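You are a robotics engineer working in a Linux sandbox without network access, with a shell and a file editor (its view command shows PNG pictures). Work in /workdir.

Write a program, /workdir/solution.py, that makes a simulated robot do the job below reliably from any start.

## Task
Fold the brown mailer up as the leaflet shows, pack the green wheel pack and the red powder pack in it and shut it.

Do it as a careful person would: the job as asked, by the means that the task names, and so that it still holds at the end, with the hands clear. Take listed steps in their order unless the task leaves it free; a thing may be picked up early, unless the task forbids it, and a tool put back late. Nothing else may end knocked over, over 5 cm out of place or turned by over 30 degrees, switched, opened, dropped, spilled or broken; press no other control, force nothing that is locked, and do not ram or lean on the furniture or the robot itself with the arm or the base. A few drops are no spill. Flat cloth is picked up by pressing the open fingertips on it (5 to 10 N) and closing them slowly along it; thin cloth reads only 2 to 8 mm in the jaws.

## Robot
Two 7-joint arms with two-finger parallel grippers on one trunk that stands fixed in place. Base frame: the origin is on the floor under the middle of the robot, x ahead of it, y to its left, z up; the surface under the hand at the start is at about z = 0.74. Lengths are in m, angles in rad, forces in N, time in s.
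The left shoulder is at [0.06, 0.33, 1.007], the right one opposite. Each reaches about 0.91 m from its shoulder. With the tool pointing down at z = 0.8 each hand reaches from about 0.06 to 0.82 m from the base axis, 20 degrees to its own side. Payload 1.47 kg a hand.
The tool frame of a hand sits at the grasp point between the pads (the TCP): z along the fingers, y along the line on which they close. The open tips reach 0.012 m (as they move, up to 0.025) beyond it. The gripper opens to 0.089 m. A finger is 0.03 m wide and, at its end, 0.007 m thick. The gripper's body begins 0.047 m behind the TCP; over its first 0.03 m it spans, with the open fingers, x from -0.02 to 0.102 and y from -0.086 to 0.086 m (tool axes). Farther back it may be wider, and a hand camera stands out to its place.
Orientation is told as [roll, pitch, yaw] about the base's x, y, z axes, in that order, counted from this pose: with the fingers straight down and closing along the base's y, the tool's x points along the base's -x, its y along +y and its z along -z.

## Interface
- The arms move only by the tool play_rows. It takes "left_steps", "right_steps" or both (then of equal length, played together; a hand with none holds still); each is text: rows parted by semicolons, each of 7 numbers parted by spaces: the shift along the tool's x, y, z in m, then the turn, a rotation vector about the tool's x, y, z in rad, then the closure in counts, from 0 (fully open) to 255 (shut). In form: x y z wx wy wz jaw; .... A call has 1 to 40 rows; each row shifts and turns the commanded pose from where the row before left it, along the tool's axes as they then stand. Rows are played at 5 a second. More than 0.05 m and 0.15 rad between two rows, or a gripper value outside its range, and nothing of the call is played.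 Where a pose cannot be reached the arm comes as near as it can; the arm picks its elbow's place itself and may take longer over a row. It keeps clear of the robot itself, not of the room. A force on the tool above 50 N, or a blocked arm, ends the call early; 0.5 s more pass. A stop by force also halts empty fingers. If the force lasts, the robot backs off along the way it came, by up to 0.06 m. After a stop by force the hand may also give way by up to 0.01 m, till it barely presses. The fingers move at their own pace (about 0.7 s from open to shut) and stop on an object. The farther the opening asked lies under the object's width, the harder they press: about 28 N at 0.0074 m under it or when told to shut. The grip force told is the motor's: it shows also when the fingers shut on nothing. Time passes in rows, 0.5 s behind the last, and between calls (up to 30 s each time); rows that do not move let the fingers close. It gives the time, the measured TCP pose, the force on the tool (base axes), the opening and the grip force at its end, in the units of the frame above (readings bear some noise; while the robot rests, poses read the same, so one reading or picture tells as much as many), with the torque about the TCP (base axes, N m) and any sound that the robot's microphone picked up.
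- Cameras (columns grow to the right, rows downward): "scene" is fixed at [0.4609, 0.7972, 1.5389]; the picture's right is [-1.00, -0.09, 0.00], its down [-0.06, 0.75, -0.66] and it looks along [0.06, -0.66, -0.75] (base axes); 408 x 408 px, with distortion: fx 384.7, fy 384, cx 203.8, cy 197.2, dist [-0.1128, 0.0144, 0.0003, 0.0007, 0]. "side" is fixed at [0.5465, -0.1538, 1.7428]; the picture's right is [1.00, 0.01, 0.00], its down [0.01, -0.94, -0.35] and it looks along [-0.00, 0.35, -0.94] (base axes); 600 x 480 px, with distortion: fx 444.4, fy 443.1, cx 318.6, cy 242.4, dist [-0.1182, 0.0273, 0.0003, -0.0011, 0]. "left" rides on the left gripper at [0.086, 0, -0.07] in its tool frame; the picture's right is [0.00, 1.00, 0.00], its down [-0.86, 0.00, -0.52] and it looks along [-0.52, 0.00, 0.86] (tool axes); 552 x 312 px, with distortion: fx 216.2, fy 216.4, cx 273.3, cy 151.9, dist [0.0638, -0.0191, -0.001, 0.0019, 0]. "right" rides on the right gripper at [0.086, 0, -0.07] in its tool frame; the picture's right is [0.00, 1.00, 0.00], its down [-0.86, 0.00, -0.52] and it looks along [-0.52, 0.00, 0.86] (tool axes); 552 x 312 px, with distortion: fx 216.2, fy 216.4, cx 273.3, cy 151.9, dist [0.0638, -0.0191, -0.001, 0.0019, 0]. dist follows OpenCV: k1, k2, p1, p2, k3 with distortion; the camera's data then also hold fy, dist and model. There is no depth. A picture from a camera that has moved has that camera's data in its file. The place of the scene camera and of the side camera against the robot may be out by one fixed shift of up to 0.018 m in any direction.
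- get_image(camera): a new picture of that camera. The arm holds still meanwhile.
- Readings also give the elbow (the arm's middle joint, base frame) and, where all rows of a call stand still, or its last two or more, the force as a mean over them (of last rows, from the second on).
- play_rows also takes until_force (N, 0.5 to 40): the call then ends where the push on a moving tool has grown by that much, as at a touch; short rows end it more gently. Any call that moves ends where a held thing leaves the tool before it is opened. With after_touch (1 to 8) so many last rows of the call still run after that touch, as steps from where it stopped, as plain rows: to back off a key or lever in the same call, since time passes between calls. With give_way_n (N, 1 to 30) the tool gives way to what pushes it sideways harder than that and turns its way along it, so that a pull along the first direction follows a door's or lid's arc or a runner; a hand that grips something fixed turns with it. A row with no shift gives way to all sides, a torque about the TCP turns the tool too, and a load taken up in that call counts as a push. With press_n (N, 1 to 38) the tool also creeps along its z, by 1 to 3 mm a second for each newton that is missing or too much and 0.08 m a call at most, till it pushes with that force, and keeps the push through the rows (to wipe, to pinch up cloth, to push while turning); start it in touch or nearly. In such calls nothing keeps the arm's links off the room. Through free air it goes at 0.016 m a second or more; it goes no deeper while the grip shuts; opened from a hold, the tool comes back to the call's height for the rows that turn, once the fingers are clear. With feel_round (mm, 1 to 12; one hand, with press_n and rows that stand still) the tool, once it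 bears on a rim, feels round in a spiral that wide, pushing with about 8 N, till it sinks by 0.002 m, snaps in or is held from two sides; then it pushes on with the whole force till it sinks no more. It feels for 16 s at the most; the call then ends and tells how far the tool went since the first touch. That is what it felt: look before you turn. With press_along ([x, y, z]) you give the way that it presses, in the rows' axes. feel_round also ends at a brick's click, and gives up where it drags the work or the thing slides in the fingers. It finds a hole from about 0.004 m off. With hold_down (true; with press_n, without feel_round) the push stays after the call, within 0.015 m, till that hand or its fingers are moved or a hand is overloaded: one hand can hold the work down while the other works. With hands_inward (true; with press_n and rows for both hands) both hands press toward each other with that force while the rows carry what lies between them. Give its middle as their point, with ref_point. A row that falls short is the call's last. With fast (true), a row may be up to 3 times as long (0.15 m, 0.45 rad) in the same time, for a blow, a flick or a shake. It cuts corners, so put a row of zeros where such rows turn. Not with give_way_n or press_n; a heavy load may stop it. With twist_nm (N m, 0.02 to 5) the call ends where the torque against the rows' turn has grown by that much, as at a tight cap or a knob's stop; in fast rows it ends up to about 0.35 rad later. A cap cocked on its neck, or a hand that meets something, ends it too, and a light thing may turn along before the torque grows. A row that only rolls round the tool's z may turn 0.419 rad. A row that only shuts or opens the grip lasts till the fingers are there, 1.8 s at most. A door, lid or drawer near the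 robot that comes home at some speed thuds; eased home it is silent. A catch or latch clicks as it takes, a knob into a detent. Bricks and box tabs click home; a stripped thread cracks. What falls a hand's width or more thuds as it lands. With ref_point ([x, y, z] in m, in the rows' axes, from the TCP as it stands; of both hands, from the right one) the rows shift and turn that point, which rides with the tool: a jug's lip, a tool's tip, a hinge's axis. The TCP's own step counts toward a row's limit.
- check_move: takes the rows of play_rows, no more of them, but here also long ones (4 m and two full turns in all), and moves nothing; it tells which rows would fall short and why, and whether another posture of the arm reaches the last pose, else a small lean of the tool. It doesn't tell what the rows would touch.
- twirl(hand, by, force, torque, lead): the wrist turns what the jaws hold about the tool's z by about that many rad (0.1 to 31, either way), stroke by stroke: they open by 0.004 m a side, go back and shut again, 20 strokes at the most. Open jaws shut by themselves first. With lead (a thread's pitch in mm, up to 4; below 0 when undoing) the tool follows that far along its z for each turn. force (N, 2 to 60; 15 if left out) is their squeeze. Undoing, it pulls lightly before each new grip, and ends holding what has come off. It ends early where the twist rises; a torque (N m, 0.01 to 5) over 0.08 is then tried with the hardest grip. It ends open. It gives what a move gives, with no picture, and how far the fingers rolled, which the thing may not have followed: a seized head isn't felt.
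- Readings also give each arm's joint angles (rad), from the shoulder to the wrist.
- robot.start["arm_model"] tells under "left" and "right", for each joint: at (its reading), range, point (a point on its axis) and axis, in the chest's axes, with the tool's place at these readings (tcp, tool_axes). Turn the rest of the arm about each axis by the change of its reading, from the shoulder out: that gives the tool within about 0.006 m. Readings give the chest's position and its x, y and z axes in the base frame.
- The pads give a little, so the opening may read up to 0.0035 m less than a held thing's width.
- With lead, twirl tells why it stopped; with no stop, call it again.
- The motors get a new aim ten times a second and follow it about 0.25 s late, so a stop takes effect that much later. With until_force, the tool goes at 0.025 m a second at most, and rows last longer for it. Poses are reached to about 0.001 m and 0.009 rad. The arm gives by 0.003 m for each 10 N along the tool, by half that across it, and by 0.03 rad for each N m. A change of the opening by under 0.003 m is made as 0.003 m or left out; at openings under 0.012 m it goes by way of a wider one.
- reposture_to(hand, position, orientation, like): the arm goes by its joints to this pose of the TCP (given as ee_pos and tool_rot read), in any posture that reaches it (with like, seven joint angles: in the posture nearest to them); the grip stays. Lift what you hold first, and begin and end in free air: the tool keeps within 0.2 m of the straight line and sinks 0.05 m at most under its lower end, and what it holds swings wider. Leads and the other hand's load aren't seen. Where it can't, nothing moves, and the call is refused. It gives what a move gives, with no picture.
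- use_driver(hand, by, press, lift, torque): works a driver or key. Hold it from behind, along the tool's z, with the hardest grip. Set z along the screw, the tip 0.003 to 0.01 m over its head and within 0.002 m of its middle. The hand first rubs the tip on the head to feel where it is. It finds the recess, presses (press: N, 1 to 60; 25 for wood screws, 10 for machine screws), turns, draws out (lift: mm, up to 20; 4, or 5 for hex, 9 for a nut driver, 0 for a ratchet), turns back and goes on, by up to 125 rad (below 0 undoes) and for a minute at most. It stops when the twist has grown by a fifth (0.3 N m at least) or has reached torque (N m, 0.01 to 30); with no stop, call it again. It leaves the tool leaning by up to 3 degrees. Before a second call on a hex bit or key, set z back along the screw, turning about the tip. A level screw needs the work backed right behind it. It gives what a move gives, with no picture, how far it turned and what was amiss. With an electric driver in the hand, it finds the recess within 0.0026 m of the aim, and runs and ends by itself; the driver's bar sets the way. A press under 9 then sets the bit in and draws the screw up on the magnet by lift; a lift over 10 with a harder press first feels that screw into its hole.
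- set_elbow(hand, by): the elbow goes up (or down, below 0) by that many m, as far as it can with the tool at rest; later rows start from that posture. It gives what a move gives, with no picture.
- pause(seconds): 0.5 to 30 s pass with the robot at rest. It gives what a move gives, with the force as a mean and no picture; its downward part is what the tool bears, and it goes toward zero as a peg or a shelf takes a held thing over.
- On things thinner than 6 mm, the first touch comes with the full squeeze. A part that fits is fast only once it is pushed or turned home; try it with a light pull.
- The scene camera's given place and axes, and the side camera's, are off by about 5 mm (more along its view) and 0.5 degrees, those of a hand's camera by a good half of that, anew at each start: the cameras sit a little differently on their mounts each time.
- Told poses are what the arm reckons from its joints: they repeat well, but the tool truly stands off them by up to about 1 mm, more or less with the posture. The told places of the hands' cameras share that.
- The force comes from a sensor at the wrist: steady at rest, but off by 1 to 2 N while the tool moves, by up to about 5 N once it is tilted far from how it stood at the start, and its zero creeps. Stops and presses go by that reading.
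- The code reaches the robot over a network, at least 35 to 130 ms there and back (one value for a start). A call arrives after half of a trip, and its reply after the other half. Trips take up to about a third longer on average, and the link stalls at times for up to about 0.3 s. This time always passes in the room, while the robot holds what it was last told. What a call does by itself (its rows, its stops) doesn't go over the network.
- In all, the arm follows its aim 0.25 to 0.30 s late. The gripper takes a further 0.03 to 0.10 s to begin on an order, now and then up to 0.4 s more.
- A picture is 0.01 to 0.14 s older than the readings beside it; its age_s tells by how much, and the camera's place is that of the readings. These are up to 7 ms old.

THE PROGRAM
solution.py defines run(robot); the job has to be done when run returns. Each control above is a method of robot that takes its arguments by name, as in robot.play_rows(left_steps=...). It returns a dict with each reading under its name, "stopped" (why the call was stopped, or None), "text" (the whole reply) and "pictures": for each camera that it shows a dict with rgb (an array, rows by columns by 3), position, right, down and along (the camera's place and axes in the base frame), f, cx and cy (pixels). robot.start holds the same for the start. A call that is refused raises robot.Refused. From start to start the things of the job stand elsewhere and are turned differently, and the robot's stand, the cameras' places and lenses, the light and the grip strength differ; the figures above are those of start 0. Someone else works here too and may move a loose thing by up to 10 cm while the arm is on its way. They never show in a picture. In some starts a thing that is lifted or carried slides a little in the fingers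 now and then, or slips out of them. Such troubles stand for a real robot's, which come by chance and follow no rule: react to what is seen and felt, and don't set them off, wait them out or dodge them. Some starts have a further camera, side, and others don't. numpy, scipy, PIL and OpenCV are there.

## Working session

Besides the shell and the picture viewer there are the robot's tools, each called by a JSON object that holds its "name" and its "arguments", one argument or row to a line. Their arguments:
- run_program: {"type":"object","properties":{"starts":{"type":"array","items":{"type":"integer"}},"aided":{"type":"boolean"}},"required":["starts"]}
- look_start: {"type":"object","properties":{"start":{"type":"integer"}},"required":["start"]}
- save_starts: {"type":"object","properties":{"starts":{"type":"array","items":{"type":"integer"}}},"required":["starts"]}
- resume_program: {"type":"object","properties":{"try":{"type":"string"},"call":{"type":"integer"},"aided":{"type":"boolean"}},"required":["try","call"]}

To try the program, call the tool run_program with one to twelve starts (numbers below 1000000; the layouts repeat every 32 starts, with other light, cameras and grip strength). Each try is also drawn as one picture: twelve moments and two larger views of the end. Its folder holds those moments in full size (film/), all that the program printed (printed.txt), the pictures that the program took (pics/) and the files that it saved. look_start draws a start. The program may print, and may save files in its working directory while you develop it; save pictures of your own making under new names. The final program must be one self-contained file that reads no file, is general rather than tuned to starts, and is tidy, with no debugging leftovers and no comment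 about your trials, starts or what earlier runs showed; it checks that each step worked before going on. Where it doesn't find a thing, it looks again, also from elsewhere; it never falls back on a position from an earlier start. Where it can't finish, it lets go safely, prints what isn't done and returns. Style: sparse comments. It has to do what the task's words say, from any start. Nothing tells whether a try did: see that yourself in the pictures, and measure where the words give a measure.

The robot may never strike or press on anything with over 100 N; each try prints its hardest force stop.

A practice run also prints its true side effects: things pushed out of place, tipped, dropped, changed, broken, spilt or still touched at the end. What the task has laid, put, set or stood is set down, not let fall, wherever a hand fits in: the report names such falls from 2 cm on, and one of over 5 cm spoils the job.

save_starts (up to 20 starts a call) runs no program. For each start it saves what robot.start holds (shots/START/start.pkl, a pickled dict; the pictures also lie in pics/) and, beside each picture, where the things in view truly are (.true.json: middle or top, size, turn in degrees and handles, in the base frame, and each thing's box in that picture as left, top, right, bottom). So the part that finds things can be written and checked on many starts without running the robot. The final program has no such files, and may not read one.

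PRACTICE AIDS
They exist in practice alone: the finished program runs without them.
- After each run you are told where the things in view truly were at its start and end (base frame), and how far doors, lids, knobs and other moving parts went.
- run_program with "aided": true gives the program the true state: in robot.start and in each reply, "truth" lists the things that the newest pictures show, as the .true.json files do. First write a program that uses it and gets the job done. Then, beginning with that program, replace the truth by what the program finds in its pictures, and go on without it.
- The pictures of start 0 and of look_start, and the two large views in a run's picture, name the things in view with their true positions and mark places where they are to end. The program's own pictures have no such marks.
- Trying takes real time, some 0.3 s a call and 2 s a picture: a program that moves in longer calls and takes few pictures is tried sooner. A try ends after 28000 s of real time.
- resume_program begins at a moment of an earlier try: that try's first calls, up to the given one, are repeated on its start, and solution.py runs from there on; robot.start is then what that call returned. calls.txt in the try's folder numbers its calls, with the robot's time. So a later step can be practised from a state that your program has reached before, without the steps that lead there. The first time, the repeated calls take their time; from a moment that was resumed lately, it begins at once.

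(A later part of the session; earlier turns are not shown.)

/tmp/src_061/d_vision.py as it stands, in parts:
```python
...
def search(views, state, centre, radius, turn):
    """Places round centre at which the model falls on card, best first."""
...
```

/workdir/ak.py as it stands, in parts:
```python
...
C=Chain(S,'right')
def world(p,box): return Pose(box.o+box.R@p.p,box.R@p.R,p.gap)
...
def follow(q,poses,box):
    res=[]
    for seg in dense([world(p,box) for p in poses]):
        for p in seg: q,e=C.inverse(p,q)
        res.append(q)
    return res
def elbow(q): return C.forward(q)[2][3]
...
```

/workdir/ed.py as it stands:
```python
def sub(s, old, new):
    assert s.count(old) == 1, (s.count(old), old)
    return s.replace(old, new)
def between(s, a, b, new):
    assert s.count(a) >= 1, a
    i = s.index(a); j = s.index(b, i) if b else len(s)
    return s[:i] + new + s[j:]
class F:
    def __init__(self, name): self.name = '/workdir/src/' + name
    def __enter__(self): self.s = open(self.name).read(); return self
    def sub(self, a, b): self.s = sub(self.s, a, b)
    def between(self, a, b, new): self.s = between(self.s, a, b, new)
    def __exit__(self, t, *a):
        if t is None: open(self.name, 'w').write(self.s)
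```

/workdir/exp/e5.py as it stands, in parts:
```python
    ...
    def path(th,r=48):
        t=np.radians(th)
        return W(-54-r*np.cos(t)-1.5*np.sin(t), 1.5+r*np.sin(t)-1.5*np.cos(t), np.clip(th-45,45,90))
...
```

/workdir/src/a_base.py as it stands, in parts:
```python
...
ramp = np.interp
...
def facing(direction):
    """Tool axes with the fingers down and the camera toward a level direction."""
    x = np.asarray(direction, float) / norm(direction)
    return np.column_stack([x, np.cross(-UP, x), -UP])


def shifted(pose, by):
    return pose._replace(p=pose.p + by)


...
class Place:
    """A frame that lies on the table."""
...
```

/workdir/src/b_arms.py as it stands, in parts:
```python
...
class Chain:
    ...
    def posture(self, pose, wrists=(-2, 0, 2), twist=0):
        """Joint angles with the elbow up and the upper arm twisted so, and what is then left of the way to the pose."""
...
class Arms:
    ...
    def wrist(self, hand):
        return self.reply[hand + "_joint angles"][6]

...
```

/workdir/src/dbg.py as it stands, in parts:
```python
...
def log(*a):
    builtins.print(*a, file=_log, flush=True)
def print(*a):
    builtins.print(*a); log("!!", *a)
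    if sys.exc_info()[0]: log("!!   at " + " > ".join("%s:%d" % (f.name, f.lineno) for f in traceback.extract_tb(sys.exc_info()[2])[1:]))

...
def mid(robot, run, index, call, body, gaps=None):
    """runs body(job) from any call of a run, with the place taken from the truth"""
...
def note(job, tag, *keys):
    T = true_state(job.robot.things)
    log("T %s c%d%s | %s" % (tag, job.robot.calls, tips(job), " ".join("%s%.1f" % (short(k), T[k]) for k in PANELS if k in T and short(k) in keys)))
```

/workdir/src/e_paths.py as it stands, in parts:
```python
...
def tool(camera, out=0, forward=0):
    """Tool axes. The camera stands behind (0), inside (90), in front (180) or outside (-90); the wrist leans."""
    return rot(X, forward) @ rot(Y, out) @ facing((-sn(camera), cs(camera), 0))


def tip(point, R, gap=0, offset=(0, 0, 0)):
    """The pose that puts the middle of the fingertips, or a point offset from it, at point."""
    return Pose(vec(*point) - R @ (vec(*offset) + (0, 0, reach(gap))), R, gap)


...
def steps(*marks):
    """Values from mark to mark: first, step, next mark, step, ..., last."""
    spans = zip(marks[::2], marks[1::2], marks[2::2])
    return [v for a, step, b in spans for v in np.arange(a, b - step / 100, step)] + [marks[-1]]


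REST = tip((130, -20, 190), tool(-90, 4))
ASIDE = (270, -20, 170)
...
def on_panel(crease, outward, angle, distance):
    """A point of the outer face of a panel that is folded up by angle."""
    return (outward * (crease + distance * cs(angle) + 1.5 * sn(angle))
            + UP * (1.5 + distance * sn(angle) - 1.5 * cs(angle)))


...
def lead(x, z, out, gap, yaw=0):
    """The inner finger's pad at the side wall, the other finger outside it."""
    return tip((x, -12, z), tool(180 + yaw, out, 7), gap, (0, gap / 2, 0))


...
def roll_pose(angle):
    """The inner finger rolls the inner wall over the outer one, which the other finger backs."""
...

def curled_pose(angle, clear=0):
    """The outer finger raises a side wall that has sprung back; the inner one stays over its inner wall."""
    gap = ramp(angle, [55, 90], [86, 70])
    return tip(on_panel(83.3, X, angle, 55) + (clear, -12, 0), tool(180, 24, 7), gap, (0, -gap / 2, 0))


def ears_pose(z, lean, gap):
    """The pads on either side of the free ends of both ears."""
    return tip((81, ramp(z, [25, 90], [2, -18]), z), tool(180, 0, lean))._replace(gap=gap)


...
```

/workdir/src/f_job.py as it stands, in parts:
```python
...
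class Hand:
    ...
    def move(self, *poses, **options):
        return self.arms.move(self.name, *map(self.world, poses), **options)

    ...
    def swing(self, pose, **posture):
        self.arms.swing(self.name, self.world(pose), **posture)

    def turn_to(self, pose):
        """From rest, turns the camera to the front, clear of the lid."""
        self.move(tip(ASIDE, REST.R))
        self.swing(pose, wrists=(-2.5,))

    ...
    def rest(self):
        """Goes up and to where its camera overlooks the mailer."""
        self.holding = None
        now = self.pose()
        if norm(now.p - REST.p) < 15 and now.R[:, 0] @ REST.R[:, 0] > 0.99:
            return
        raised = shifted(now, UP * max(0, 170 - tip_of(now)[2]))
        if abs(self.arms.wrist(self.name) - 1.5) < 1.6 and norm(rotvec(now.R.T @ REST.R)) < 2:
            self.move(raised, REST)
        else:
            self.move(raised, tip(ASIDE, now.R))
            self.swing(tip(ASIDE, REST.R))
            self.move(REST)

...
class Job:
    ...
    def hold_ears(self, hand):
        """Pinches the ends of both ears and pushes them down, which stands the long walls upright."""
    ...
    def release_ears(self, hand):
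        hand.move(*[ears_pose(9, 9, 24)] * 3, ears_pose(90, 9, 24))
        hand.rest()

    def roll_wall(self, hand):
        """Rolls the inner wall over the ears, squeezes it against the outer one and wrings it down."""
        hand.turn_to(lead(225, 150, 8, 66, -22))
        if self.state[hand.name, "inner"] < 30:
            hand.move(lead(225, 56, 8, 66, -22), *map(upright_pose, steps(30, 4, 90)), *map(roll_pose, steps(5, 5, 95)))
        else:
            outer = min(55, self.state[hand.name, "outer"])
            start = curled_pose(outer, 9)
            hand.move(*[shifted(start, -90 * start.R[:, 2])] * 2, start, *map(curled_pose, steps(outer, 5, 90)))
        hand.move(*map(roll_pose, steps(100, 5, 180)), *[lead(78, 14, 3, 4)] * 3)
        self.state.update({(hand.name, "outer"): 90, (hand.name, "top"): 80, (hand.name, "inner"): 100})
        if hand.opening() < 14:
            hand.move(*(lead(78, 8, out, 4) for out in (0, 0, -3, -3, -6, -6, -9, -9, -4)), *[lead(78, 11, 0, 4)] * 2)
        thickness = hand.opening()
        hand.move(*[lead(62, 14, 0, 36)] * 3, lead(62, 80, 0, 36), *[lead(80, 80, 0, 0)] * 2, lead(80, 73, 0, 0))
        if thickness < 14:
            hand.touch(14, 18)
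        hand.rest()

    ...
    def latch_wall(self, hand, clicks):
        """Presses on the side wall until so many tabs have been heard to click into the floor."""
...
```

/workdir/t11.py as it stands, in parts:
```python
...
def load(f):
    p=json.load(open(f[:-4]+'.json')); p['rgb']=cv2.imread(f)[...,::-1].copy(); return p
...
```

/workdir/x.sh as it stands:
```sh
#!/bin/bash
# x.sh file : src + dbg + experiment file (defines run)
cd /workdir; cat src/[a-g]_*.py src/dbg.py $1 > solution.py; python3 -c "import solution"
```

{"name": "resume_program", "arguments": {
  "try": "066_start2",
  "call": 187,
  "aided": true
}}

```text
start 2: the program ran to its end; ended at 534 s after 39 calls; force stops 0; side effects: ml box left front ear is still touched; ml box left back ear is still touched; picture: runs/074_start2/film.png
truly, at the start (base frame, m): brown mailer middle [0.525, 0.081, 0.741], turned 49.0 degrees; green wheel pack middle [0.592, 0.399, 0.75], turned -137.0 degrees; brown mailer inside top [0.522, 0.084, 0.743], turned 49.0 degrees; red powder pack middle [0.566, -0.211, 0.749], turned -56.0 degrees; brown mailer left inner wall middle [0.404, -0.058, 0.741], turned to 0.0 degrees (shut 90.0, open 0.0); brown mailer left wall top middle [0.426, -0.032, 0.741], turned to 0.0 degrees (shut 90.0, open 0.0); brown mailer left front ear middle [0.52, -0.053, 0.741], turned to -0.0 degrees (shut 90.0, open 0.0); brown mailer left outer wall middle [0.449, -0.006, 0.741], turned to -0.0 degrees (shut 90.0, open 0.0); brown mailer left back ear middle [0.393, 0.058, 0.741], turned to 0.0 degrees (shut 90.0, open 0.0); brown mailer front wall middle [0.589, 0.025, 0.741], turned to 0.0 degrees (shut 90.0, open 0.0); brown mailer lid middle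 [0.397, 0.193, 0.741], turned to -0.0 degrees (shut 90.0, open 0.0); brown mailer right lid wing middle [0.46, 0.264, 0.741], turned to 0.0 degrees (shut 90.0, open 0.0); brown mailer back wall middle [0.461, 0.137, 0.741], turned to -0.0 degrees (shut 90.0, open 0.0); brown mailer tuck flap middle [0.337, 0.245, 0.741], turned to -0.0 degrees (shut 90.0, open 0.0); brown mailer right back ear middle [0.53, 0.214, 0.741], turned to 0.0 degrees (shut 90.0, open 0.0); brown mailer left lid wing middle [0.335, 0.121, 0.741], turned to 0.0 degrees (shut 90.0, open 0.0)
truly, at the end (base frame, m): brown mailer middle [0.488, 0.003, 0.742], turned -87.0 degrees; green wheel pack middle [0.592, 0.399, 0.75], turned -137.0 degrees; brown mailer inside top [0.492, 0.004, 0.743], turned -87.0 degrees; red powder pack middle [0.592, -0.303, 0.749], turned -56.0 degrees; brown mailer left front ear middle [0.451, 0.081, 0.773], turned to 89.9 degrees (shut 90.0, open 0.0); brown mailer left back ear middle [0.515, 0.085, 0.773], turned to 89.9 degrees (shut 90.0, open 0.0); brown mailer left outer wall middle [0.481, 0.118, 0.742], turned to 0.5 degrees (shut 90.0, open 0.0); brown mailer left wall top middle [0.479, 0.153, 0.742], turned to -0.3 degrees (shut 90.0, open 0.0); brown mailer front wall middle [0.432, 0.0, 0.773], turned to 86.9 degrees (shut 90.0, open 0.0); brown mailer back wall middle [0.544, 0.006, 0.773], turned to 85.9 degrees (shut 90.0, open 0.0); brown mailer left lid wing middle [0.544, 0.102, 0.857], turned to 0.0 degrees (shut 90.0, open 0.0); brown mailer left inner wall middle [0.477, 0.187, 0.742], turned to 0.4 degrees (shut 90.0, open 0.0); brown mailer right lid wing middle [0.554, -0.088, 0.857], turned to 1.2 degrees (shut 90.0, open 0.0);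 brown mailer lid middle [0.55, 0.007, 0.857], turned to 0.2 degrees (shut 90.0, open 0.0); brown mailer right inner wall middle [0.493, -0.092, 0.81], turned to 64.8 degrees (shut 90.0, open 0.0); brown mailer right wall top middle [0.494, -0.12, 0.794], turned to 39.0 degrees (shut 90.0, open 0.0)
truly, parts that move: brown mailer left inner wall turns from 90 (shut) to 0 (open) degrees: 0 at the start, 0 to 0.4 on the way, 0.4 at the end; brown mailer left wall top turns from 90 (shut) to 0 (open) degrees: 0 at the start, -0.4 to 0 on the way, -0.3 at the end; brown mailer left front ear turns from 90 (shut) to 0 (open) degrees: -0 at the start, -0 to 91.9 on the way, 89.9 at the end; brown mailer left outer wall turns from 90 (shut) to 0 (open) degrees: -0 at the start, -0 to 0.6 on the way, 0.5 at the end; brown mailer left back ear turns from 90 (shut) to 0 (open) degrees: 0 at the start, 0 to 91.9 on the way, 89.9 at the end; brown mailer front wall turns from 90 (shut) to 0 (open) degrees: 0 at the start, 0 to 86.9 on the way, 86.9 at the end; brown mailer lid turns from 90 (shut) to 0 (open) degrees: -0 at the start, -0 to 0.2 on the way, 0.2 at the end; brown mailer right lid wing turns from 90 (shut) to 0 (open) degrees: 0 at the start, 0 to 1.3 on the way, 1.2 at the end
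```

```bash
cd /workdir && cut -c1-200 runs/074_start2/log.txt | grep -v '^  File\|^    ' | sed -n '22,60p'
```

```text
 L4 c214 t501 r ag0.75/88 at(488 4 -87) e(-2.1 -0.6 0.0) | F82/81 B78/80 lfe85/92 lbe85/92 rt44/36 ri63/49
   . c215 t503 n5 l[78.5  3.6  8.8] F[-0.8  0.1  7.1] w3.3 r[132.6 -20.2 190. ] F[ 0.2 -0.  -0.1] E-312 J58 | e(-2.0 -2.4 0.1) F86 B85 lfe89 lbe89 rt36 ri49
 L5 c216 t503 r ag0.73/80 at(490 4 -87) e(-2.2 -0.2 -0.3) | F87/86 B84/85 lfe85/89 lbe85/89 rt44/36 ri63/49
   . c217 t504 n1 l[80.   0.2  8.7] F[-0.7  0.7  2.4] w3.3 r[132.9 -21.5 189.9] F[ 0.2 -0.  -0.1] E-312 J58 | e(-0.6 0.8 -0.2) F86 B85 lfe89 lbe89 rt36 ri49
   . c218 t505 n1 l[80.   0.1  8.7] F[-0.   0.3  3. ] w3.3 r[269.9 -20.2 170.2] F[ 0.2 -0.2 -0.1] E-328 J56 | e(-0.2 0.8 -0.2) F86 B85 lfe89 lbe89 rfe86 rbe85 ro50
   . c220 t516 n13 l[80.6 -0.5  8.4] F[ 0.3 -0.2  3.3] w3.3 r[ 52.8 -14.1  70.8] F[ 1.4 -0.6  0.2] w69.5 E-387 J17 | e(0.6 1.0 -0.2) F86 B85 lfe90 lbe90 rfe89 rbe89 ro89 rt36 ri49
   . c221 t522 n20 l[79.8 -0.7  8.7] F[-1.3  0.7  2.8] w3.3 r[ 80.7 -12.4  13.7] F[-0.6 -0.4 -1.2] w9.9 E-376 J37 | e(-0.8 1.1 -0.5) F87 B86 lfe89 lbe89 rfe90 rbe90 ro90 rt69 ri111
   . c222 t526 n11 l[80.8 -0.7  8.2] F[-1.   1.3  2.1] w3.3 r[ 79.3 -11.6  12.9] F[-1.6 -0.4  3.3] w9.2 E-378 J41 | e(0.9 0.8 -0.6) F87 B86 lfe90 lbe90 rfe90 rbe90 ro90 rt67 ri113
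   . c223 t529 n7 l[80.5 -1.4  8.1] F[-1.2 -0.8  2.5] w3.3 r[ 80.3 -11.7  72.8] F[0.4 0.1 0.5] E-384 J46 | e(-0.1 1.7 -0.4) F87 B86 lfe89 lbe89 rfe87 rbe86 ro50 rt42 ri72
   . c224 t531 n1 STOP l[80.8 -1.6  8.1] F[-0.6 -0.1  0.9] w3.3 r[ 77.  -12.4  67.8] F[ 0.7 -0.4  2.2] E-386 J46 | e(0.4 1.7 -0.5) F87 B86 lfe89 lbe89 rfe87 rbe90 ro52 rt44 ri76
  >> c225 ['the right forearm leant on something, up to 67 N', 'stopped in row 7 (right hand): the arm was blocked (forearm on something outside); the commanded pose is now the measured one']
   . c225 t534 n2 STOP l[79.4 -1.9  8.2] F[-0.1  0.4 -1.1] w2.9 r[143.8 -15.7 170.6] F[ 0.5 -0.2  0. ] E-427 J56 | e(-1.0 2.2 -0.5) F87 B86 lfe90 lbe90 rt39 ri65

== END c226 t534 FAIL 8 experiment: the arm was stopped (stopped in row 7 (right hand): the arm was blocked (forearm on something outside); the commanded pose is now the measured one) | e(-1.0 2.2 -0.
```

```bash
cd /workdir && for r in 068 069 070; do echo "## $r"; cut -c1-210 runs/${r}_start2/log.txt | grep -v '^  File\|^    ' | sed -E 's/(lfe|lbe)[0-9\/]+ ?//g; s/e\([^)]*\) //' | head -24; done; ls -t exp | head -5; cat exp/x21.py | head -30
```

```text
## 068
== 8 experiment c178 t421 g[-392.5  125.    10. ] y-50 r[308.7  91.1   9. ] y31
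   . c188 t440 n1 l[77.8 -0.2 10.3] F[ 0.7 -4.1 12.8] w2.9 r[130.8 -21.7 189.6] F[ 0.1 -0.1 -0.1] E-308 J58 | F80 B86 
   . c189 t441 n1 l[77.8 -0.3  9.9] F[ 0.9 -3.8 11.8] w2.9 r[269.9 -20.9 170.5] F[-0.1 -0.2 -0.1] E-322 J57 | F80 B86 rfe87 rbe85
   . c191 t451 n17 l[77.9  0.4  9.1] F[-0.2 -1.3  8.9] w3.3 r[125.2 -11.2 108.2] F[ 0.9 -0.6  0.4] w66.0 E-304 J33 | F81 B87 rfe89 ro89 rt5 ri4
   . c192 t457 n26 l[77.8  0.7  8.6] F[ 0.3 -2.5  9.7] w3.3 r[ 63.4 -11.6  35.3] F[-0.2 -0.4  1.2] w56.1 E-257 J28 | F82 B88 rfe90 rbe90 ro90 rt72 ri57
T 130 c192 l[77.8  0.7  8.6] F[ 0.3 -2.5  9.7] w3.3 r[ 63.4 -11.6  35.3] F[-0.2 -0.4  1.2] w56.1 E-257 J28 | F81.7 B87.7 ro90.3 rt71.5 ri56.6
   . c193 t458 n1 l[77.8  0.8  8.5] F[ 0.2 -2.5  9.5] w3.3 r[ 65.5 -11.4  32.5] F[-0.2 -0.1  1.5] w53.2 E-255 J28 | F82 B88 rfe90 rbe90 ro90 rt72 ri61
T 135 c193 l[77.8  0.8  8.5] F[ 0.2 -2.5  9.5] w3.3 r[ 65.5 -11.4  32.5] F[-0.2 -0.1  1.5] w53.2 E-255 J28 | F81.9 B87.8 ro90.2 rt72.3 ri61.0
   . c194 t460 n1 l[77.8  0.8  8.3] F[ 0.1 -2.5  9.2] w3.3 r[ 66.7 -12.   28.4] F[-0.5  0.5  0.8] w50.4 E-252 J29 | F82 B88 rfe90 rbe90 ro90 rt74 ri64
T 140 c194 l[77.8  0.8  8.3] F[ 0.1 -2.5  9.2] w3.3 r[ 66.7 -12.   28.4] F[-0.5  0.5  0.8] w50.4 E-252 J29 | F82.0 B87.9 ro90.0 rt74.4 ri64.3
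   . c195 t461 n1 l[77.8  0.8  8.3] F[ 0.3 -2.4  8.9] w3.3 r[ 68.6 -11.7  25.3] F[-0.1 -0.1  1.1] w47.5 E-248 J30 | F82 B88 rfe89 rbe90 ro90 rt76 ri68
T 145 c195 l[77.8  0.8  8.3] F[ 0.3 -2.4  8.9] w3.3 r[ 68.6 -11.7  25.3] F[-0.1 -0.1  1.1] w47.5 E-248 J30 | F82.1 B88.0 ro89.6 rt76.2 ri67.7
   . c196 t462 n1 l[77.9  0.9  8.2] F[-0.3 -2.3  8.7] w3.3 r[ 69.7 -12.5  20.9] F[-0.6  0.5  0.6] w44.9 E-244 J31 | F82 B88 rfe89 rbe89 ro88 rt81 ri68
T 150 c196 l[77.9  0.9  8.2] F[-0.3 -2.3  8.7] w3.3 r[ 69.7 -12.5  20.9] F[-0.6  0.5  0.6] w44.9 E-244 J31 | F82.2 B88.1 ro88.4 rt80.9 ri67.6
   . c197 t463 n1 l[77.9  0.9  8.2] F[ 0.  -2.3  8.9] w3.3 r[ 70.8 -12.1  18.2] F[1.2 0.5 1.7] w41.6 E-240 J33 | F82 B88 rfe92 rbe90 ro90 rt82 ri71
T 155 c197 l[77.9  0.9  8.2] F[ 0.  -2.3  8.9] w3.3 r[ 70.8 -12.1  18.2] F[1.2 0.5 1.7] w41.6 E-240 J33 | F82.3 B88.2 ro89.6 rt81.8 ri70.9
   . c198 t465 n1 l[78.   1.1  8.1] F[ 0.3 -1.9  8.9] w3.3 r[ 72.9 -12.   15.5] F[ 0.8 -0.2  1.9] w35.6 E-240 J32 | F82 B88 rfe93 rbe90 ro90 rt81 ri77
T 160 c198 l[78.   1.1  8.1] F[ 0.3 -1.9  8.9] w3.3 r[ 72.9 -12.   15.5] F[ 0.8 -0.2  1.9] w35.6 E-240 J32 | F82.3 B88.2 ro90.4 rt80.9 ri77.1
   . c199 t466 n1 l[78.2  1.   7.9] F[ 0.1 -1.3  8.6] w3.3 r[ 74.8 -12.3  13.4] F[0.6 0.4 1.6] w28.8 E-246 J29 | F82 B88 rfe93 rbe90 ro90 rt81 ri83
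T 165 c199 l[78.2  1.   7.9] F[ 0.1 -1.3  8.6] w3.3 r[ 74.8 -12.3  13.4] F[0.6 0.4 1.6] w28.8 E-246 J29 | F82.4 B88.3 ro90.3 rt80.7 ri82.8
   . c200 t467 n1 l[78.4  1.2  7.8] F[ 0.2 -1.5  8.1] w3.3 r[ 76.3 -11.3  12.6] F[0.4 0.6 0.8] w21.1 E-250 J27 | F82 B88 rfe91 rbe90 ro90 rt76 ri93
T 170 c200 l[78.4  1.2  7.8] F[ 0.2 -1.5  8.1] w3.3 r[ 76.3 -11.3  12.6] F[0.4 0.6 0.8] w21.1 E-250 J27 | F82.5 B88.4 ro90.3 rt75.7 ri93.2
   . c201 t468 n1 l[78.4  1.2  7.7] F[ 0.2 -1.4  8.1] w2.9 r[ 78.8 -11.4  13.3] F[0.5 2.5 1.7] w16.1 E-257 J24 | F83 B88 rfe89 rbe89 ro89 rt72 ri102
T 175 c201 l[78.4  1.2  7.7] F[ 0.2 -1.4  8.1] w2.9 r[ 78.8 -11.4  13.3] F[0.5 2.5 1.7] w16.1 E-257 J24 | F82.7 B88.5 ro89.4 rt72.0 ri101.6
## 069
== 8 experiment c178 t421 g[-392.5  125.    10. ] y-50 r[308.7  91.1   9. ] y31
   . c188 t440 n2 l[78.6  0.6  9.5] F[-0.5 -1.3  6.8] w3.3 r[130.9 -21.7 189.5] F[ 0.1  0.1 -0.1] E-309 J58 | F81 B86 
T lean12 c188 l[78.6  0.6  9.5] F[-0.5 -1.3  6.8] w3.3 r[130.9 -21.7 189.5] F[ 0.1  0.1 -0.1] E-309 J58 | F81.0 B85.9 ri1.2
   . c189 t441 n2 l[78.9  1.3  8.9] F[-0.9  0.9  3.8] w3.3 r[130.9 -21.6 189.5] F[ 0.2  0.1 -0.2] E-309 J58 | F83 B86 
T lean15 c189 l[78.9  1.3  8.9] F[-0.9  0.9  3.8] w3.3 r[130.9 -21.6 189.5] F[ 0.2  0.1 -0.2] E-309 J58 | F82.6 B86.4 ri1.2
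   . c190 t442 n2 l[79.2  0.8  8. ] F[-1.2  2.   2.9] w3.3 r[130.9 -21.6 189.4] F[0.2 0.1 0. ] E-309 J58 | F84 B87 
T lean18 c190 l[79.2  0.8  8. ] F[-1.2  2.   2.9] w3.3 r[130.9 -21.6 189.4] F[0.2 0.1 0. ] E-309 J58 | F84.3 B87.0 ri1.2
   . c191 t443 n2 l[79.   0.8  9.5] F[-0.9  1.2  5.6] w3.3 r[130.9 -21.6 189.5] F[ 0.2  0.1 -0.1] E-309 J58 | TILT2 F85 B87 
T lean21 c191 l[79.   0.8  9.5] F[-0.9  1.2  5.6] w3.3 r[130.9 -21.6 189.5] F[ 0.2  0.1 -0.1] E-309 J58 | F84.6 B87.0 ri1.2
   . c192 t444 n2 l[80.6 -0.5  9.8] F[-0.5  0.8  0.2] w3.3 r[130.9 -21.6 189.5] F[ 0.3 -0.   0. ] E-309 J58 | TILT2 F85 B87 
T z10 c192 l[80.6 -0.5  9.8] F[-0.5  0.8  0.2] w3.3 r[130.9 -21.6 189.5] F[ 0.3 -0.   0. ] E-309 J58 | F84.6 B87.0 ri1.2
   . c193 t445 n2 l[80.7  1.3 13.6] F[-0.1  0.7 -0.5] w3.3 r[130.9 -21.6 189.4] F[ 0.3 -0.  -0.1] E-309 J58 | TILT2 F84 B87 
T z14 c193 l[80.7  1.3 13.6] F[-0.1  0.7 -0.5] w3.3 r[130.9 -21.6 189.4] F[ 0.3 -0.  -0.1] E-309 J58 | F84.5 B87.0 ri1.2
   . c194 t446 n2 l[80.9  1.1 15.6] F[ 0.1  0.9 -0.6] w3.3 r[130.9 -21.6 189.4] F[ 0.3 -0.  -0.1] E-309 J58 | TILT2 F84 B87 
T z16 c194 l[80.9  1.1 15.6] F[ 0.1  0.9 -0.6] w3.3 r[130.9 -21.6 189.4] F[ 0.3 -0.  -0.1] E-309 J58 | F84.5 B87.0 ri1.2
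   . c195 t448 n1 l[80.9  1.2 15.7] F[ 0.2  0.4 -0.5] w3.3 r[268.8 -19.4 169.9] F[ 0.3 -0.2  0. ] E-322 J57 | TILT2 F84 B87 rfe87 rbe85
   . c197 t459 n17 l[81.   1.1 16. ] F[ 0.7  0.5 -0.5] w3.3 r[124.7 -11.3 107.8] F[ 1.  -0.1  0.2] w66.0 E-303 J33 | TILT3 F84 B87 rfe89 rbe89 ro89 rt4 ri4
   . c198 t466 n36 l[80.5  1.5 15.6] F[-1.7  0.4 -0.6] w3.3 r[ 79.2 -11.2  13.7] F[-1.8  0.   2.5] w11.2 E-266 J22 | TILT3 F84 B87 rfe90 rbe90 ro90 rt70 ri109
T 180 c198 l[80.5  1.5 15.6] F[-1.7  0.4 -0.6] w3.3 r[ 79.2 -11.2  13.7] F[-1.8  0.   2.5] w11.2 E-266 J22 | F84.1 B86.6 ro89.8 rt69.5 ri108.8
   . c199 t468 n3 l[80.6  1.5 16.1] F[-2.7  0.1 -0.6] w3.3 r[ 80.1 -11.7  13.6] F[-2.4  0.3  0.8] w9.7 E-266 J22 | TILT3 F84 B87 rfe90 rbe90 ro90 rt71 ri109
T sq c199 l[80.6  1.5 16.1] F[-2.7  0.1 -0.6] w3.3 r[ 80.1 -11.7  13.6] F[-2.4  0.3  0.8] w9.7 E-266 J22 | F84.1 B86.6 ro89.9 rt71.3 ri108.8
   . c200 t469 n2 l[81.7  1.6 14.8] F[-1.2  0.6 -0.5] w3.3 r[ 78.8 -10.7  13.2] F[-0.1 -2.5  9.9] w9.2 E-261 J24 | TILT3 F84 B87 rfe90 rbe90 ro90 rt73 ri107
T lean0 c200 l[81.7  1.6 14.8] F[-1.2  0.6 -0.5] w3.3 r[ 78.8 -10.7  13.2] F[-0.1 -2.5  9.9] w9.2 E-261 J24 | F84.1 B86.6 ro90.3 rt72.9 ri107.3
   . c201 t470 n2 l[82.   2.1 14.2] F[ 0.3  1.6 -1.4] w3.3 r[ 78.8 -10.4  13.1] F[ 0.8 -1.3  8.4] w10.8 E-256 J26 | TILT3 F84 B87 rfe90 rbe90 ro90 rt77 ri104
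## 070
== 8 experiment c178 t421 g[-392.5  125.    10. ] y-50 r[308.7  91.1   9. ] y31
   . c188 t440 n1 l[78.2 -0.2 10.7] F[ 0.5 -2.8  9.6] w2.9 r[269.7 -20.4 169.7] F[ 0.2 -0.  -0.1] E-321 J56 | F79 B85 rfe87 rbe85
   . c190 t450 n17 l[78.2  0.5 10.3] F[-0.5 -0.7  7.3] w3.3 r[124.6 -11.1 108. ] F[0.9 0.1 0.4] w66.0 E-304 J33 | F80 B86 rfe89 ro89 rt5 ri4
  >> c191 ['stopped in row 33 (right hand): the held thing left the tool; the commanded pose is now the measured one']
   . c192 t459 n1 l[78.6  0.7 10. ] F[-0.6  0.2 -0.2] w3.3 r[ 75.2 -12.   12.9] F[0.  0.2 0.1] w29.3 E-249 J29 | F80 B86 rfe89 rbe89 ro89 rt67 ri97
   . c192 t459 n33 l[78.6  0.7 10. ] F[-0.6  0.2 -0.2] w3.3 r[ 75.2 -12.   12.9] F[0.  0.2 0.1] w29.3 E-249 J29 | F80 B86 rfe89 rbe89 ro89 rt67 ri97
T 165 c192 l[78.6  0.7 10. ] F[-0.6  0.2 -0.2] w3.3 r[ 75.2 -12.   12.9] F[0.  0.2 0.1] w29.3 E-249 J29 | F80.1 B86.0 ro89.1 rt67.0 ri96.7
   . c193 t461 n4 l[79.3  0.8 10.1] F[ 0.2  0.5 -0.9] w3.3 r[ 79.6 -11.8  83.6] F[ 0.4 -0.2 -0.1] w70.0 E-293 J28 | F80 B86 rfe86 rbe86 ro51 rt36 ri52
   . c194 t463 n2 l[78.7  0.9 10.1] F[-0.1  0.7 -1. ] w2.9 r[269.9 -19.6 170.1] F[ 0.3 -0.3  0.1] E-397 J47 | F80 B86 rfe86 rbe86 ro50
   . c196 t471 n1 l[79.2  0.8 10.1] F[-0.2  0.6 -0.6] w2.9 r[129.7 -19.7 189.6] F[ 0.2 -0.2 -0.1] E-311 J58 | F80 B86 ri52
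   . c197 t473 n4 l[ 79.1 -20.   92.7] F[ 0.1  0.7 -1.4] w24.0 r[129.7 -19.6 189.7] F[ 0.3 -0.2 -0.2] E-311 J58 | F78 B78 rt36 ri52
   . c198 t475 n2 l[268.  -21.3 173.5] F[-0.1  0.5 -0.8] r[129.8 -19.7 189.6] F[ 0.3 -0.2 -0.3] E-311 J58 | F78 B78 rfe86 rbe86 ro50 rt36 ri52
   . c200 t483 n1 l[129.3 -20.9 189.3] F[-0.5  0.5 -0.6] r[129.9 -19.7 189.6] F[ 0.4 -0.2 -0.1] E-311 J58 | B78 rfe86 rbe86 ro50 rt36 ri52
 L0 c202 t483 lr ag0.84/232 at(487 1 -87) | F80 B77/78 ro51/50 rt80/36 ri100/52
 L1 c204 t483 lr ag0.85/242 at(487 2 -87) | F80 B77/78 ro50/50 rt44/36 ri63/52
T trouble the right outer stands at 50 degrees
   . c188 t485 n1 l[130.  -20.8 189.6] F[ 0.3  0.6 -0.5] r[268.8 -16.5 169.4] F[ 0.3 -0.3  0.2] E-327 J56 | F78 B78 rt36 ri52
   . c190 t495 n17 l[129.9 -20.8 189.6] F[-0.   0.6 -0.7] r[124.9 -10.4 108.1] F[ 0.5 -0.3  0. ] w66.0 E-305 J33 | F78 B78 rfe86 rbe86 ro50 rt36 ri52
   . c191 t503 n33 l[129.9 -21.2 189.8] F[-0.3  0.6 -0.8] r[72.9 -9.6 23.5] F[ 2.6 -3.4 17.9] w44.9 E-251 J30 | F79 B79 rfe81 rbe81 ro46 rt50 ri68
T 165 c191 l[129.9 -21.2 189.8] F[-0.3  0.6 -0.8] r[72.9 -9.6 23.5] F[ 2.6 -3.4 17.9] w44.9 E-251 J30 | F79.4 B79.3 ro45.5 rt49.8 ri67.8
   . c192 t505 n4 l[129.9 -20.8 189.6] F[-0.3  0.4 -1. ] r[ 79.6 -11.9  83.5] F[ 0.3 -0.2 -0.2] w70.8 E-293 J28 | F78 B78 rfe78 rbe71 ro39 rt36 ri52
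   . c193 t508 n2 l[130.  -20.8 189.6] F[-0.4  0.5 -0.9] r[269.9 -19.4 170.3] F[ 0.3 -0.3  0. ] E-398 J46 | F78 B78 rt36 ri52
   . c195 t516 n1 l[129.8 -20.8 189.6] F[-0.5  0.5 -0.5] r[129.6 -19.9 189.5] F[ 0.3 -0.2 -0.4] E-310 J58 | B78 rfe78 rbe71 ro39 rt36 ri52
   . c196 t518 n4 l[142.5 -20.4 274.9] F[-0.1  0.4 -0.7] w24.0 r[129.8 -19.9 189.9] F[ 0.4 -0.2  0. ] E-311 J58 | F78 B78 rfe78 rbe71 ro39 rt36 ri52
x24.py
x23.py
x22.py
x21.py
x20.py
def run(robot):
    def body(job):
        h = job.left
        for hand in job.hands: hand.rest()
        job.state.update(front=76, back=66); job.look()
        top = 7 + (91 - min(job.state["front"], job.state["back"])) / 1.13; log("top", top)
        def at(z, gap): return tip((81, ramp(z, [30, 90], [2, -18]), z), tool(180, 0, 9))._replace(gap=gap)
        h.turn_to(shifted(at(150, 0), 140 * X))
        h.move(shifted(at(110, 30), 70 * X), at(90, 30), at(top, 30)); note(job, "above", "F", "B")
        h.move(*[at(top, 0)] * 4); note(job, "pinched", "F", "B")
        for z in np.arange(top - 6, -8, -3):
            h.move(at(z, 0), step=2); note(job, "down %.0f" % z, "F", "B")
            if tip_of(h.pose())[2] < 6.5 or job.arms.force("left")[2] > 28: break
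        for _ in range(7):
            h.shift(0, 0, 2); note(job, "up", "F", "B")
            if tip_of(h.pose())[2] > 11: break
        job.arms.wait(10); note(job, "waited", "F", "B")
    mid(robot, "062_start2", 8, 236, body)
```

```bash
cd /workdir && for r in 068 069; do echo "## $r"; grep -E '^T|>>' runs/${r}_start2/log.txt | sed -E 's/ E-[0-9]+ J[0-9]+//' | tail -9 | cut -c1-190; done; sed -n 1,30p exp/x23.py
```

```text
## 068
T down7 c207 l[79.   1.2  7.4] F[-0.1 -0.2  6.1] w2.9 r[ 80.9 -10.9  13.2] F[ 5.8 -4.5 14. ] w9.7 | F83.1 B89.0 ro90.1 rt73.0 ri107.1
T down5 c208 l[79.   1.2  7.3] F[0.1 0.3 5.2] w2.9 r[ 80.9 -10.7  13.1] F[ 6.7 -5.4 18.1] w9.7 | F83.1 B89.0 ro90.1 rt73.3 ri106.9
T down3 c209 l[79.   1.2  7.3] F[-0.1 -0.   5.5] w2.9 r[ 80.8 -10.7  13. ] F[ 6.8 -5.5 19.1] w9.7 | F83.2 B89.1 ro90.1 rt73.8 ri106.4
T lean-4 c210 l[79.4  1.3  7.4] F[0.4 0.6 5.9] w3.3 r[ 80.6 -10.   12.6] F[ 6.8 -3.6 12.4] w10.8 | F83.2 B89.1 ro90.4 rt77.4 ri102.9
  >> c211 ['heard: click, click']
T lean-8 c211 l[80.1  1.7  7.3] F[1.3 0.3 5.8] w3.3 r[80.8 -9.9 12.1] F[ 8.3 -2.  11.3] w13.6 | F83.3 B89.2 ro90.4 rt80.2 ri100.1
T back c212 l[80.1  1.5  7.2] F[ 1.6 -0.3  6.2] w3.3 r[ 79.3 -10.3  11.4] F[1.6 1.2 2.7] w9.7 | F83.4 B89.3 ro89.9 rt80.1 ri100.2
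T open c213 l[80.   1.5  7.1] F[ 1.4 -0.5  6.4] w3.3 r[ 80.  -11.8  13.9] F[ 0.6 -0.  -0.1] w35.6 | F83.5 B89.4 ro89.6 rt79.3 ri100.0
T wait c214 l[80.   1.6  6.9] F[ 1.1 -0.1  5.7] w3.3 r[ 80.  -11.7  13.9] F[ 0.4 -0.  -0.2] w35.6 | F83.7 B89.6 ro89.6 rt79.3 ri100.0
## 069
T lean0 c200 l[81.7  1.6 14.8] F[-1.2  0.6 -0.5] w3.3 r[ 78.8 -10.7  13.2] F[-0.1 -2.5  9.9] w9.2 | F84.1 B86.6 ro90.3 rt72.9 ri107.3
T lean-3 c201 l[82.   2.1 14.2] F[ 0.3  1.6 -1.4] w3.3 r[ 78.8 -10.4  13.1] F[ 0.8 -1.3  8.4] w10.8 | F84.0 B86.6 ro90.4 rt76.7 ri103.6
  >> c202 ['heard: click, click']
T lean-6 c202 l[82.   2.3 13.7] F[ 1.   2.1 -3.5] w2.9 r[ 78.8 -10.3  12.6] F[ 1.6 -1.8  8.5] w12.1 | F84.0 B86.5 ro90.4 rt80.4 ri100.0
T lean-9 c203 l[82.4  2.1 13.4] F[ 2.4  2.1 -4.2] w3.3 r[ 79.1 -10.4  13.2] F[ 3.  -1.6  9.8] w13.6 | F84.0 B86.5 ro90.4 rt81.5 ri98.9
T lean-12 c204 l[82.9  2.5 12.9] F[ 2.9  2.9 -4.4] w3.3 r[79.  -9.8 13.3] F[ 3.7 -1.9  9.1] w15.6 | F84.0 B86.5 ro90.4 rt82.7 ri97.7
T back c205 l[80.8  1.6 15.4] F[-1.8 -0.1 -0.3] w3.3 r[ 79.2 -11.1  12.3] F[-0.5  0.3  2.5] w9.7 | F84.0 B86.5 ro90.3 rt83.0 ri97.4
T open c206 l[80.7  1.6 16.5] F[-0.4  0.5 -0.6] w3.3 r[ 80.1 -11.9  13.9] F[ 0.4 -0.2 -0.1] w35.6 | F84.1 B86.6 ro89.6 rt82.5 ri96.8
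T wait c207 l[80.7  1.6 16.5] F[-0.4  0.6 -0.4] w2.9 r[ 80.1 -11.9  13.9] F[ 0.6 -0.2 -0.1] w35.6 | F84.1 B86.6 ro89.6 rt82.5 ri96.8

def prep(job):
    st = pickle.load(open("/workdir/runs/066_start2/looks.pkl", "rb"))[24]["after"]
    job.state.update(st); L = job.left; L.holding = "ears"
    job.arms.aim["left"] = L.world(ears_pose(6, 9, 0))
K = ("F", "B", "ro", "rt", "ri")
def body(job):
    prep(job); L, R = job.hands
    for lean in (12, 15, 18, 21):
        L.move(*[ears_pose(6, lean, 0)] * 2); note(job, "lean%d" % lean, *K)
    for z in (10, 14, 16):
        L.move(*[ears_pose(z, 21, 0)] * 2); note(job, "z%d" % z, *K)
    R.turn_to(lead(225, 150, 8, 66, -22))
    R.move(lead(225, 56, 8, 66, -22), *map(upright_pose, steps(30, 4, 90)))
    R.move(*map(roll_pose, steps(5, 5, 180))); note(job, "180", *K)
    R.move(*[lead(78, 14, 3, 4)] * 3); note(job, "sq", *K)
    for o in (0, -3, -6, -9, -12):
        R.move(*[lead(78, 8, o, 4)] * 2); note(job, "lean%d" % o, *K)
    R.move(*[lead(78, 11, 0, 4)] * 3); note(job, "back", *K)
    R.move(*[lead(62, 14, 0, 36)] * 3); note(job, "open", *K)
    job.arms.wait(4); note(job, "wait", *K)

def run(robot):
    mid(robot, "066_start2", 8, 187, body, dict(left=0, right=0))
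```

```bash
cd /workdir && cat > el.py <<'EOF'
#!/usr/bin/env python3
"""el.py run-prefix [limit]: lowest elbow y per step"""
import sys, glob, re
lim = int(sys.argv[2]) if len(sys.argv) > 2 else -335
for d in sorted(glob.glob(f"/workdir/runs/{sys.argv[1]}*/")):
    step, out = None, {}
    for l in open(d + "log.txt"):
        if l.startswith("== "): step = l.split()[1]
        m = re.search(r"\. c(\d+) .* E(-?\d+) J(-?\d+)", l)
        if m and int(m[2]) < min(lim, out.get(step, (0,))[0]): out[step] = (int(m[2]), m[1], m[3])
    print(d.split("/")[-2], " ".join(f"{s}:{e}@c{c}/J{j}" for s, (e, c, j) in out.items()))
EOF
chmod +x el.py; ./el.py 066 -320; awk '/^== 8 roll/{f=1} /^== 9/{f=0} f' runs/066_start1/log.txt | sed -E 's/(lfe|lbe|rfe|rbe)[0-9\/]+ ?//g; s/e\([^)]*\) //' | cut -c1-170; cat ak.py
```

```text
066_start0 0:-338@c46/J53 2:-342@c95/J70 5:-370@c160/J19
066_start1 0:-340@c80/J56 2:-350@c156/J73 7:-334@c215/J51 8:-341@c240/J47 11:-328@c302/J42
066_start2 0:-338@c53/J53 2:-344@c115/J71 7:-335@c174/J50 8:-337@c199/J47
== 8 roll the right side c219 t508 g[-377.2  135.4   10. ] y133 r[307.3 136.4   9. ] y56
   . c220 t510 n2 l[132.5 -22.4 178. ] F[ 0.3 -0.2  0.4] r[130.6 -20.4 189.7] F[-1.3  0.1  0.1] E-309 J59 | B73 ro39
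 L25 c222 t510 lr ag0.95/288 at(489 -6 -85) | F77 B73/73
   . c223 t512 n1 l[271.5 -20.6 163.2] F[ 0.  -0.5  0.5] r[130.6 -20.3 189.7] F[-1.1 -0.2  0.1] E-309 J59 | F77 B73 ro39
   . c225 t520 n3 l[80.7  1.8 18.3] F[ 0.6 -0.1  0.1] w29.9 r[130.6 -20.3 189.7] F[-1.1 -0.2  0. ] E-309 J59 | F77 B74 
   . c226 t521 n4 l[80.9  2.2 18.9] F[ 0.4 -0.4  1.1] w3.2 r[130.6 -20.3 189.7] F[-1.1 -0.1  0.1] E-309 J59 | F77 B74 
   . c227 t524 n10 l[79.   2.5 10.2] F[ 1.2 -3.   9. ] w3.2 r[130.6 -20.5 189.8] F[-1.2  0.   0. ] E-310 J59 | F84 B85 
 L26 c228 t524 r ag0.97/130 at(490 -7 -85) | F84/84 B84/85 
   . c229 t525 n1 l[80.4  1.1  8.4] F[ 0.3 -2.   8.1] w2.7 r[130.  -22.  189.8] F[-1. -0.  0.] E-310 J59 | F86 B87 
 L27 c230 t525 r ag0.97/124 at(490 -7 -85) | F86/86 B86/87 
   . c231 t527 n1 l[79.7  0.7  7.6] F[ 0.3 -2.1  6.9] w3.2 r[269.4 -20.  170. ] F[-1.1  0.1  0. ] E-324 J57 | F87 B88 
   . c233 t538 n17 l[80.1  0.8  6.8] F[ 0.1 -1.1  5.6] w3.2 r[125.1 -11.5 108.1] F[-0.7  0.2  0.3] w66.0 E-305 J34 | F88 B89 ro88 rt5 ri4
   . c234 t546 n36 l[80.2  0.8  6.4] F[ 0.2 -0.8  5.2] w2.7 r[ 78.6 -10.6  15.9] F[-4.   1.4  5.3] w13.3 E-267 J22 | F88 B89 ro90 rt70 ri106
   . c235 t547 n3 l[80.2  0.8  6.4] F[-0.1 -0.8  4.9] w3.2 r[ 79.8 -10.7  15.9] F[-3.1  1.1  5.3] w10.9 E-266 J22 | F88 B89 ro90 rt70 ri109
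   . c236 t549 n3 l[80.1  0.8  6.4] F[-0.6 -0.5  4.5] w3.2 r[ 80.8 -10.8  15.4] F[-0.6 -0.6  6.9] w9.2 E-260 J25 | F88 B89 ro90 rt76 ri104
   . c237 t551 n3 l[80.1  0.8  6.3] F[-0.5 -0.5  4.7] w3.2 r[ 80.5 -12.   13.6] F[-1.  -0.   0.2] w35.5 E-261 J24 | F88 B90 ro90 rt76 ri103
   . c238 t553 n4 l[80.1  0.8  6.3] F[-0.1 -0.8  5. ] w3.2 r[ 79.9 -11.5  72.6] F[-1.1  0.2  0.3] E-279 J33 | F88 B90 ro90 rt77 ri102
  >> c239 ['heard: click, click']
   . c239 t555 n1 l[80.2  0.8  6.3] F[-0.5  0.2  4.3] w3.2 r[ 78.5 -11.3  67.7] F[-0.3 -5.4 16.3] E-277 J33 | F88 B90 ro90 rt86 ri94
   . c240 t557 n2 l[80.3  0.8  6.3] F[ 0.9 -1.2  5.9] w3.2 r[269.6 -19.6 170.1] F[-0.9 -0.   0.4] E-341 J47 | F88 B90 ri94
   . c242 t565 n1 l[80.4  0.9  6.3] F[-0.7 -0.1  4.3] w3.2 r[130.4 -19.8 190. ] F[-1.2  0.   0.3] E-311 J59 | F88 B90 ri94
   . c243 t566 n4 l[ 81.5 -18.1  89.6] F[ 0.5 -0.2  0.8] w24.0 r[130.1 -20.1 190. ] F[-1.1 -0.1  0.3] E-311 J59 | F88 B90 rt86
   . c244 t569 n2 l[269.4 -19.8 169.7] F[ 0.6 -0.   0.2] r[130.2 -20.1 189.9] F[-1.2 -0.1  0.3] E-311 J59 | F88 B90 ro90 rt86 ri94
   . c246 t576 n1 l[129.7 -19.9 190.2] F[ 0.6 -0.   0.9] r[130.3 -20.1 190. ] F[-1.1  0.2  0.1] E-312 J59 | B90 ro90 rt86 ri94
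 L28 c248 t576 lr ag0.94/246 at(490 -7 -85) | F89 B89/90 ro89/90 rt80/86 ri100/94
# offline arm model
import pickle
from collections import defaultdict
for f in ('a_base','b_arms','c_model','d_vision','e_paths','f_job'): exec(open(f'/workdir/src/{f}.py').read())
np.set_printoptions(precision=0,suppress=True,linewidth=200)
S=pickle.load(open('/workdir/runs/062_start2/job0.pkl','rb'))['start']
C=Chain(S,'right')
def world(p,box): return Pose(box.o+box.R@p.p,box.R@p.R,p.gap)
def dense(poses,n=4):
    out=[]
    for a,b in zip(poses,poses[1:]):
        t=np.degrees(rotvec(a.R.T@b.R)); m=max(n,int(norm(b.p-a.p)/10),int(norm(t)/2))
        out.append([Pose(a.p+(b.p-a.p)*i/m,a.R@rot(t,i/m),b.gap) for i in range(1,m+1)])
    return out
def follow(q,poses,box):
    res=[]
    for seg in dense([world(p,box) for p in poses]):
        for p in seg: q,e=C.inverse(p,q)
        res.append(q)
    return res
def elbow(q): return C.forward(q)[2][3]
if __name__=='__main__':
    box=Place(487,-2,-86); start=ear_pose(1,72,0,14)
    P=[shifted(start,(60,0,110)),shifted(start,(60,0,60)),start]+[ear_pose(1,72,a) for a in list(steps(0,6,144))+list(steps(134,-12,74))]
    q,_=C.posture(world(P[0],box)); print(np.degrees(q),elbow(q))
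    for k,q in enumerate(follow(q,P,box)):
        if k%3==0 or k>25: print(k,np.degrees(q),elbow(q))
```

```bash
cd /workdir && cat > t23.py <<'EOF'
from ak import *
box=Place(488,3,-87)
def cp(angle, lean, d, fwd, clear=0, gap=None, yaw=0):
    gap = gap or ramp(angle, [55, 90], [86, 70])
    return tip(on_panel(83.3, X, angle, d) + (clear, -12, 0), tool(180+yaw, lean, fwd), gap, (0, -gap / 2, 0))
for lean,fwd,tw in ((24,7,0),(16,7,0),(12,7,0),(16,0,0),(24,7,-0.6),(16,7,-0.6)):
    start=cp(50,lean,55,fwd,9)
    P=[lead(225,150,8,66,-22), shifted(start,-90*start.R[:,2]), start]+[cp(a,lean,55,fwd) for a in (50,70,90)]+[roll_pose(a) for a in (100,130,155,180)]+[lead(78,8,-12,4), lead(62,80,0,36)]
    q,_=C.posture(world(P[0],box),wrists=(-2.5,),twist=tw)
    print(lean,fwd,tw,' '.join('%d/%d/%d'%(elbow(k)[1],np.degrees(k[5]),np.degrees(k[1])) for k in [q]+follow(q,P,box)))
EOF
python3 t23.py
```

```text
24 7 0 -329/41/-9 -391/30/-15 -378/15/-22 -374/15/-23 -368/16/-21 -362/16/-21 -315/25/-17 -310/31/-21 -310/41/-27 -337/29/-26 -309/48/-31 -339/40/-18
16 7 0 -329/41/-9 -313/35/-2 -304/19/13 -301/19/13 -299/21/12 -296/21/12 -286/24/13 -271/28/17 -254/34/20 -277/23/18 -243/38/22 -284/35/9
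12 7 0 -329/41/-9 -309/35/-1 -283/21/12 -281/21/13 -280/23/12 -277/24/12 -274/25/13 -257/27/16 -239/33/20 -261/22/17 -227/36/22 -275/35/9
16 0 0 -329/41/-9 -306/45/3 -295/30/15 -293/30/15 -291/32/14 -288/32/15 -280/24/13 -264/28/16 -246/33/20 -269/22/18 -235/37/22 -279/35/9
24 7 -0.6 -361/41/-11 -391/30/-15 -378/15/-22 -374/15/-23 -368/16/-21 -362/16/-21 -315/25/-17 -310/31/-21 -310/41/-27 -337/29/-26 -309/48/-31 -339/40/-18
16 7 -0.6 -361/41/-11 -321/34/-3 -302/19/13 -300/19/13 -298/21/12 -294/21/12 -285/24/13 -270/28/17 -253/34/20 -275/23/18 -242/38/22 -283/35/9
```

```bash
cd /workdir && cat > /tmp/e.py <<'EOF'
import sys; sys.path.insert(0, "/workdir")
from ed import F
with F('f_job.py') as f:
    f.sub('''            start = curled_pose(outer, 9)
            hand.move(*[shifted(start, -90 * start.R[:, 2])] * 2, start, *map(curled_pose, steps(outer, 5, 90)))
''', '''            start = curled_pose(outer, 86, 9)
            hand.move(*[shifted(start, -90 * start.R[:, 2])] * 2, start,
                      *(curled_pose(angle, 86) for angle in steps(outer, 5, 90)), *(curled_pose(90, gap) for gap in (78, 70, 64)))
''')
    f.sub('''            self.move(raised, tip(ASIDE, now.R))
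            self.swing(tip(ASIDE, REST.R))
''', '''            self.move(raised)
            self.swing(tip(ASIDE, facing(now.R[:, 0] * (1, 1, 0))), wrists=(self.arms.wrist(self.name),))
            self.swing(tip(ASIDE, REST.R))
''')
with F('e_paths.py') as f:
    f.between('def curled_pose', 'def ears_pose', '''def curled_pose(angle, gap, clear=0):
    """The outer finger raises a side wall that has sprung back; the inner one stays over its inner wall."""
    return tip(on_panel(83.3, X, angle, 58) + (clear, -12, 0), tool(180, 16, 4), gap, (0, -gap / 2, 0))


''')
EOF
python3 /tmp/e.py
cat > exp/x25.py <<'EOF'

K = ("F", "B", "ro", "rt", "ri")
def body(job):
    st = pickle.load(open("/workdir/runs/066_start2/looks.pkl", "rb"))[24]["after"]
    job.state.update(st); L, R = job.hands; L.holding = "ears"
    job.arms.aim["left"] = L.world(ears_pose(6, 9, 0))
    R.turn_to(lead(225, 150, 8, 66, -22))
    R.move(lead(225, 56, 8, 66, -22), *map(upright_pose, steps(30, 4, 90)))
    R.move(*map(roll_pose, steps(5, 5, 165))); note(job, "165", *K)
    job.state.update({("right", "outer"): 90, ("right", "top"): 80, ("right", "inner"): 100})
    R.move(*[lead(45, 30, 10, 70)] * 3, lead(45, 90, 10, 70)); R.rest(); job.release_ears(L)
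    try: job.latch_wall(R, 2)
    except Trouble as t: log("T trouble", t)
    job.hold_ears(L); hand = R
    hand.turn_to(lead(225, 150, 8, 66, -22)); outer = 50
    start = curled_pose(outer, 86, 9)
    hand.move(*[shifted(start, -90 * start.R[:, 2])] * 2, start); note(job, "start", *K)
    hand.move(*(curled_pose(angle, 86) for angle in steps(outer, 5, 90))); note(job, "up", *K)
    hand.move(*(curled_pose(90, gap) for gap in (78, 70, 64))); note(job, "narrow", *K)
    hand.move(*map(roll_pose, steps(100, 5, 155))); note(job, "155", *K)
    hand.move(*map(roll_pose, steps(160, 5, 180)), *[lead(78, 14, 3, 4)] * 3); note(job, "sq", *K)
    for o in (0, -3, -6, -9, -12, -15):
        R.move(*[lead(78, 8, o, 4)] * 2); note(job, "lean%d" % o, *K)
    R.move(*[lead(78, 11, 0, 4)] * 3); note(job, "back", *K)
    R.move(*[lead(62, 14, 0, 36)] * 3); note(job, "open", *K)
    R.move(lead(62, 80, 0, 36)); R.rest()

def run(robot):
    mid(robot, "066_start2", 8, 187, body, dict(left=0, right=0))
EOF
./x.sh exp/x25.py
```

```text
(no output)
```

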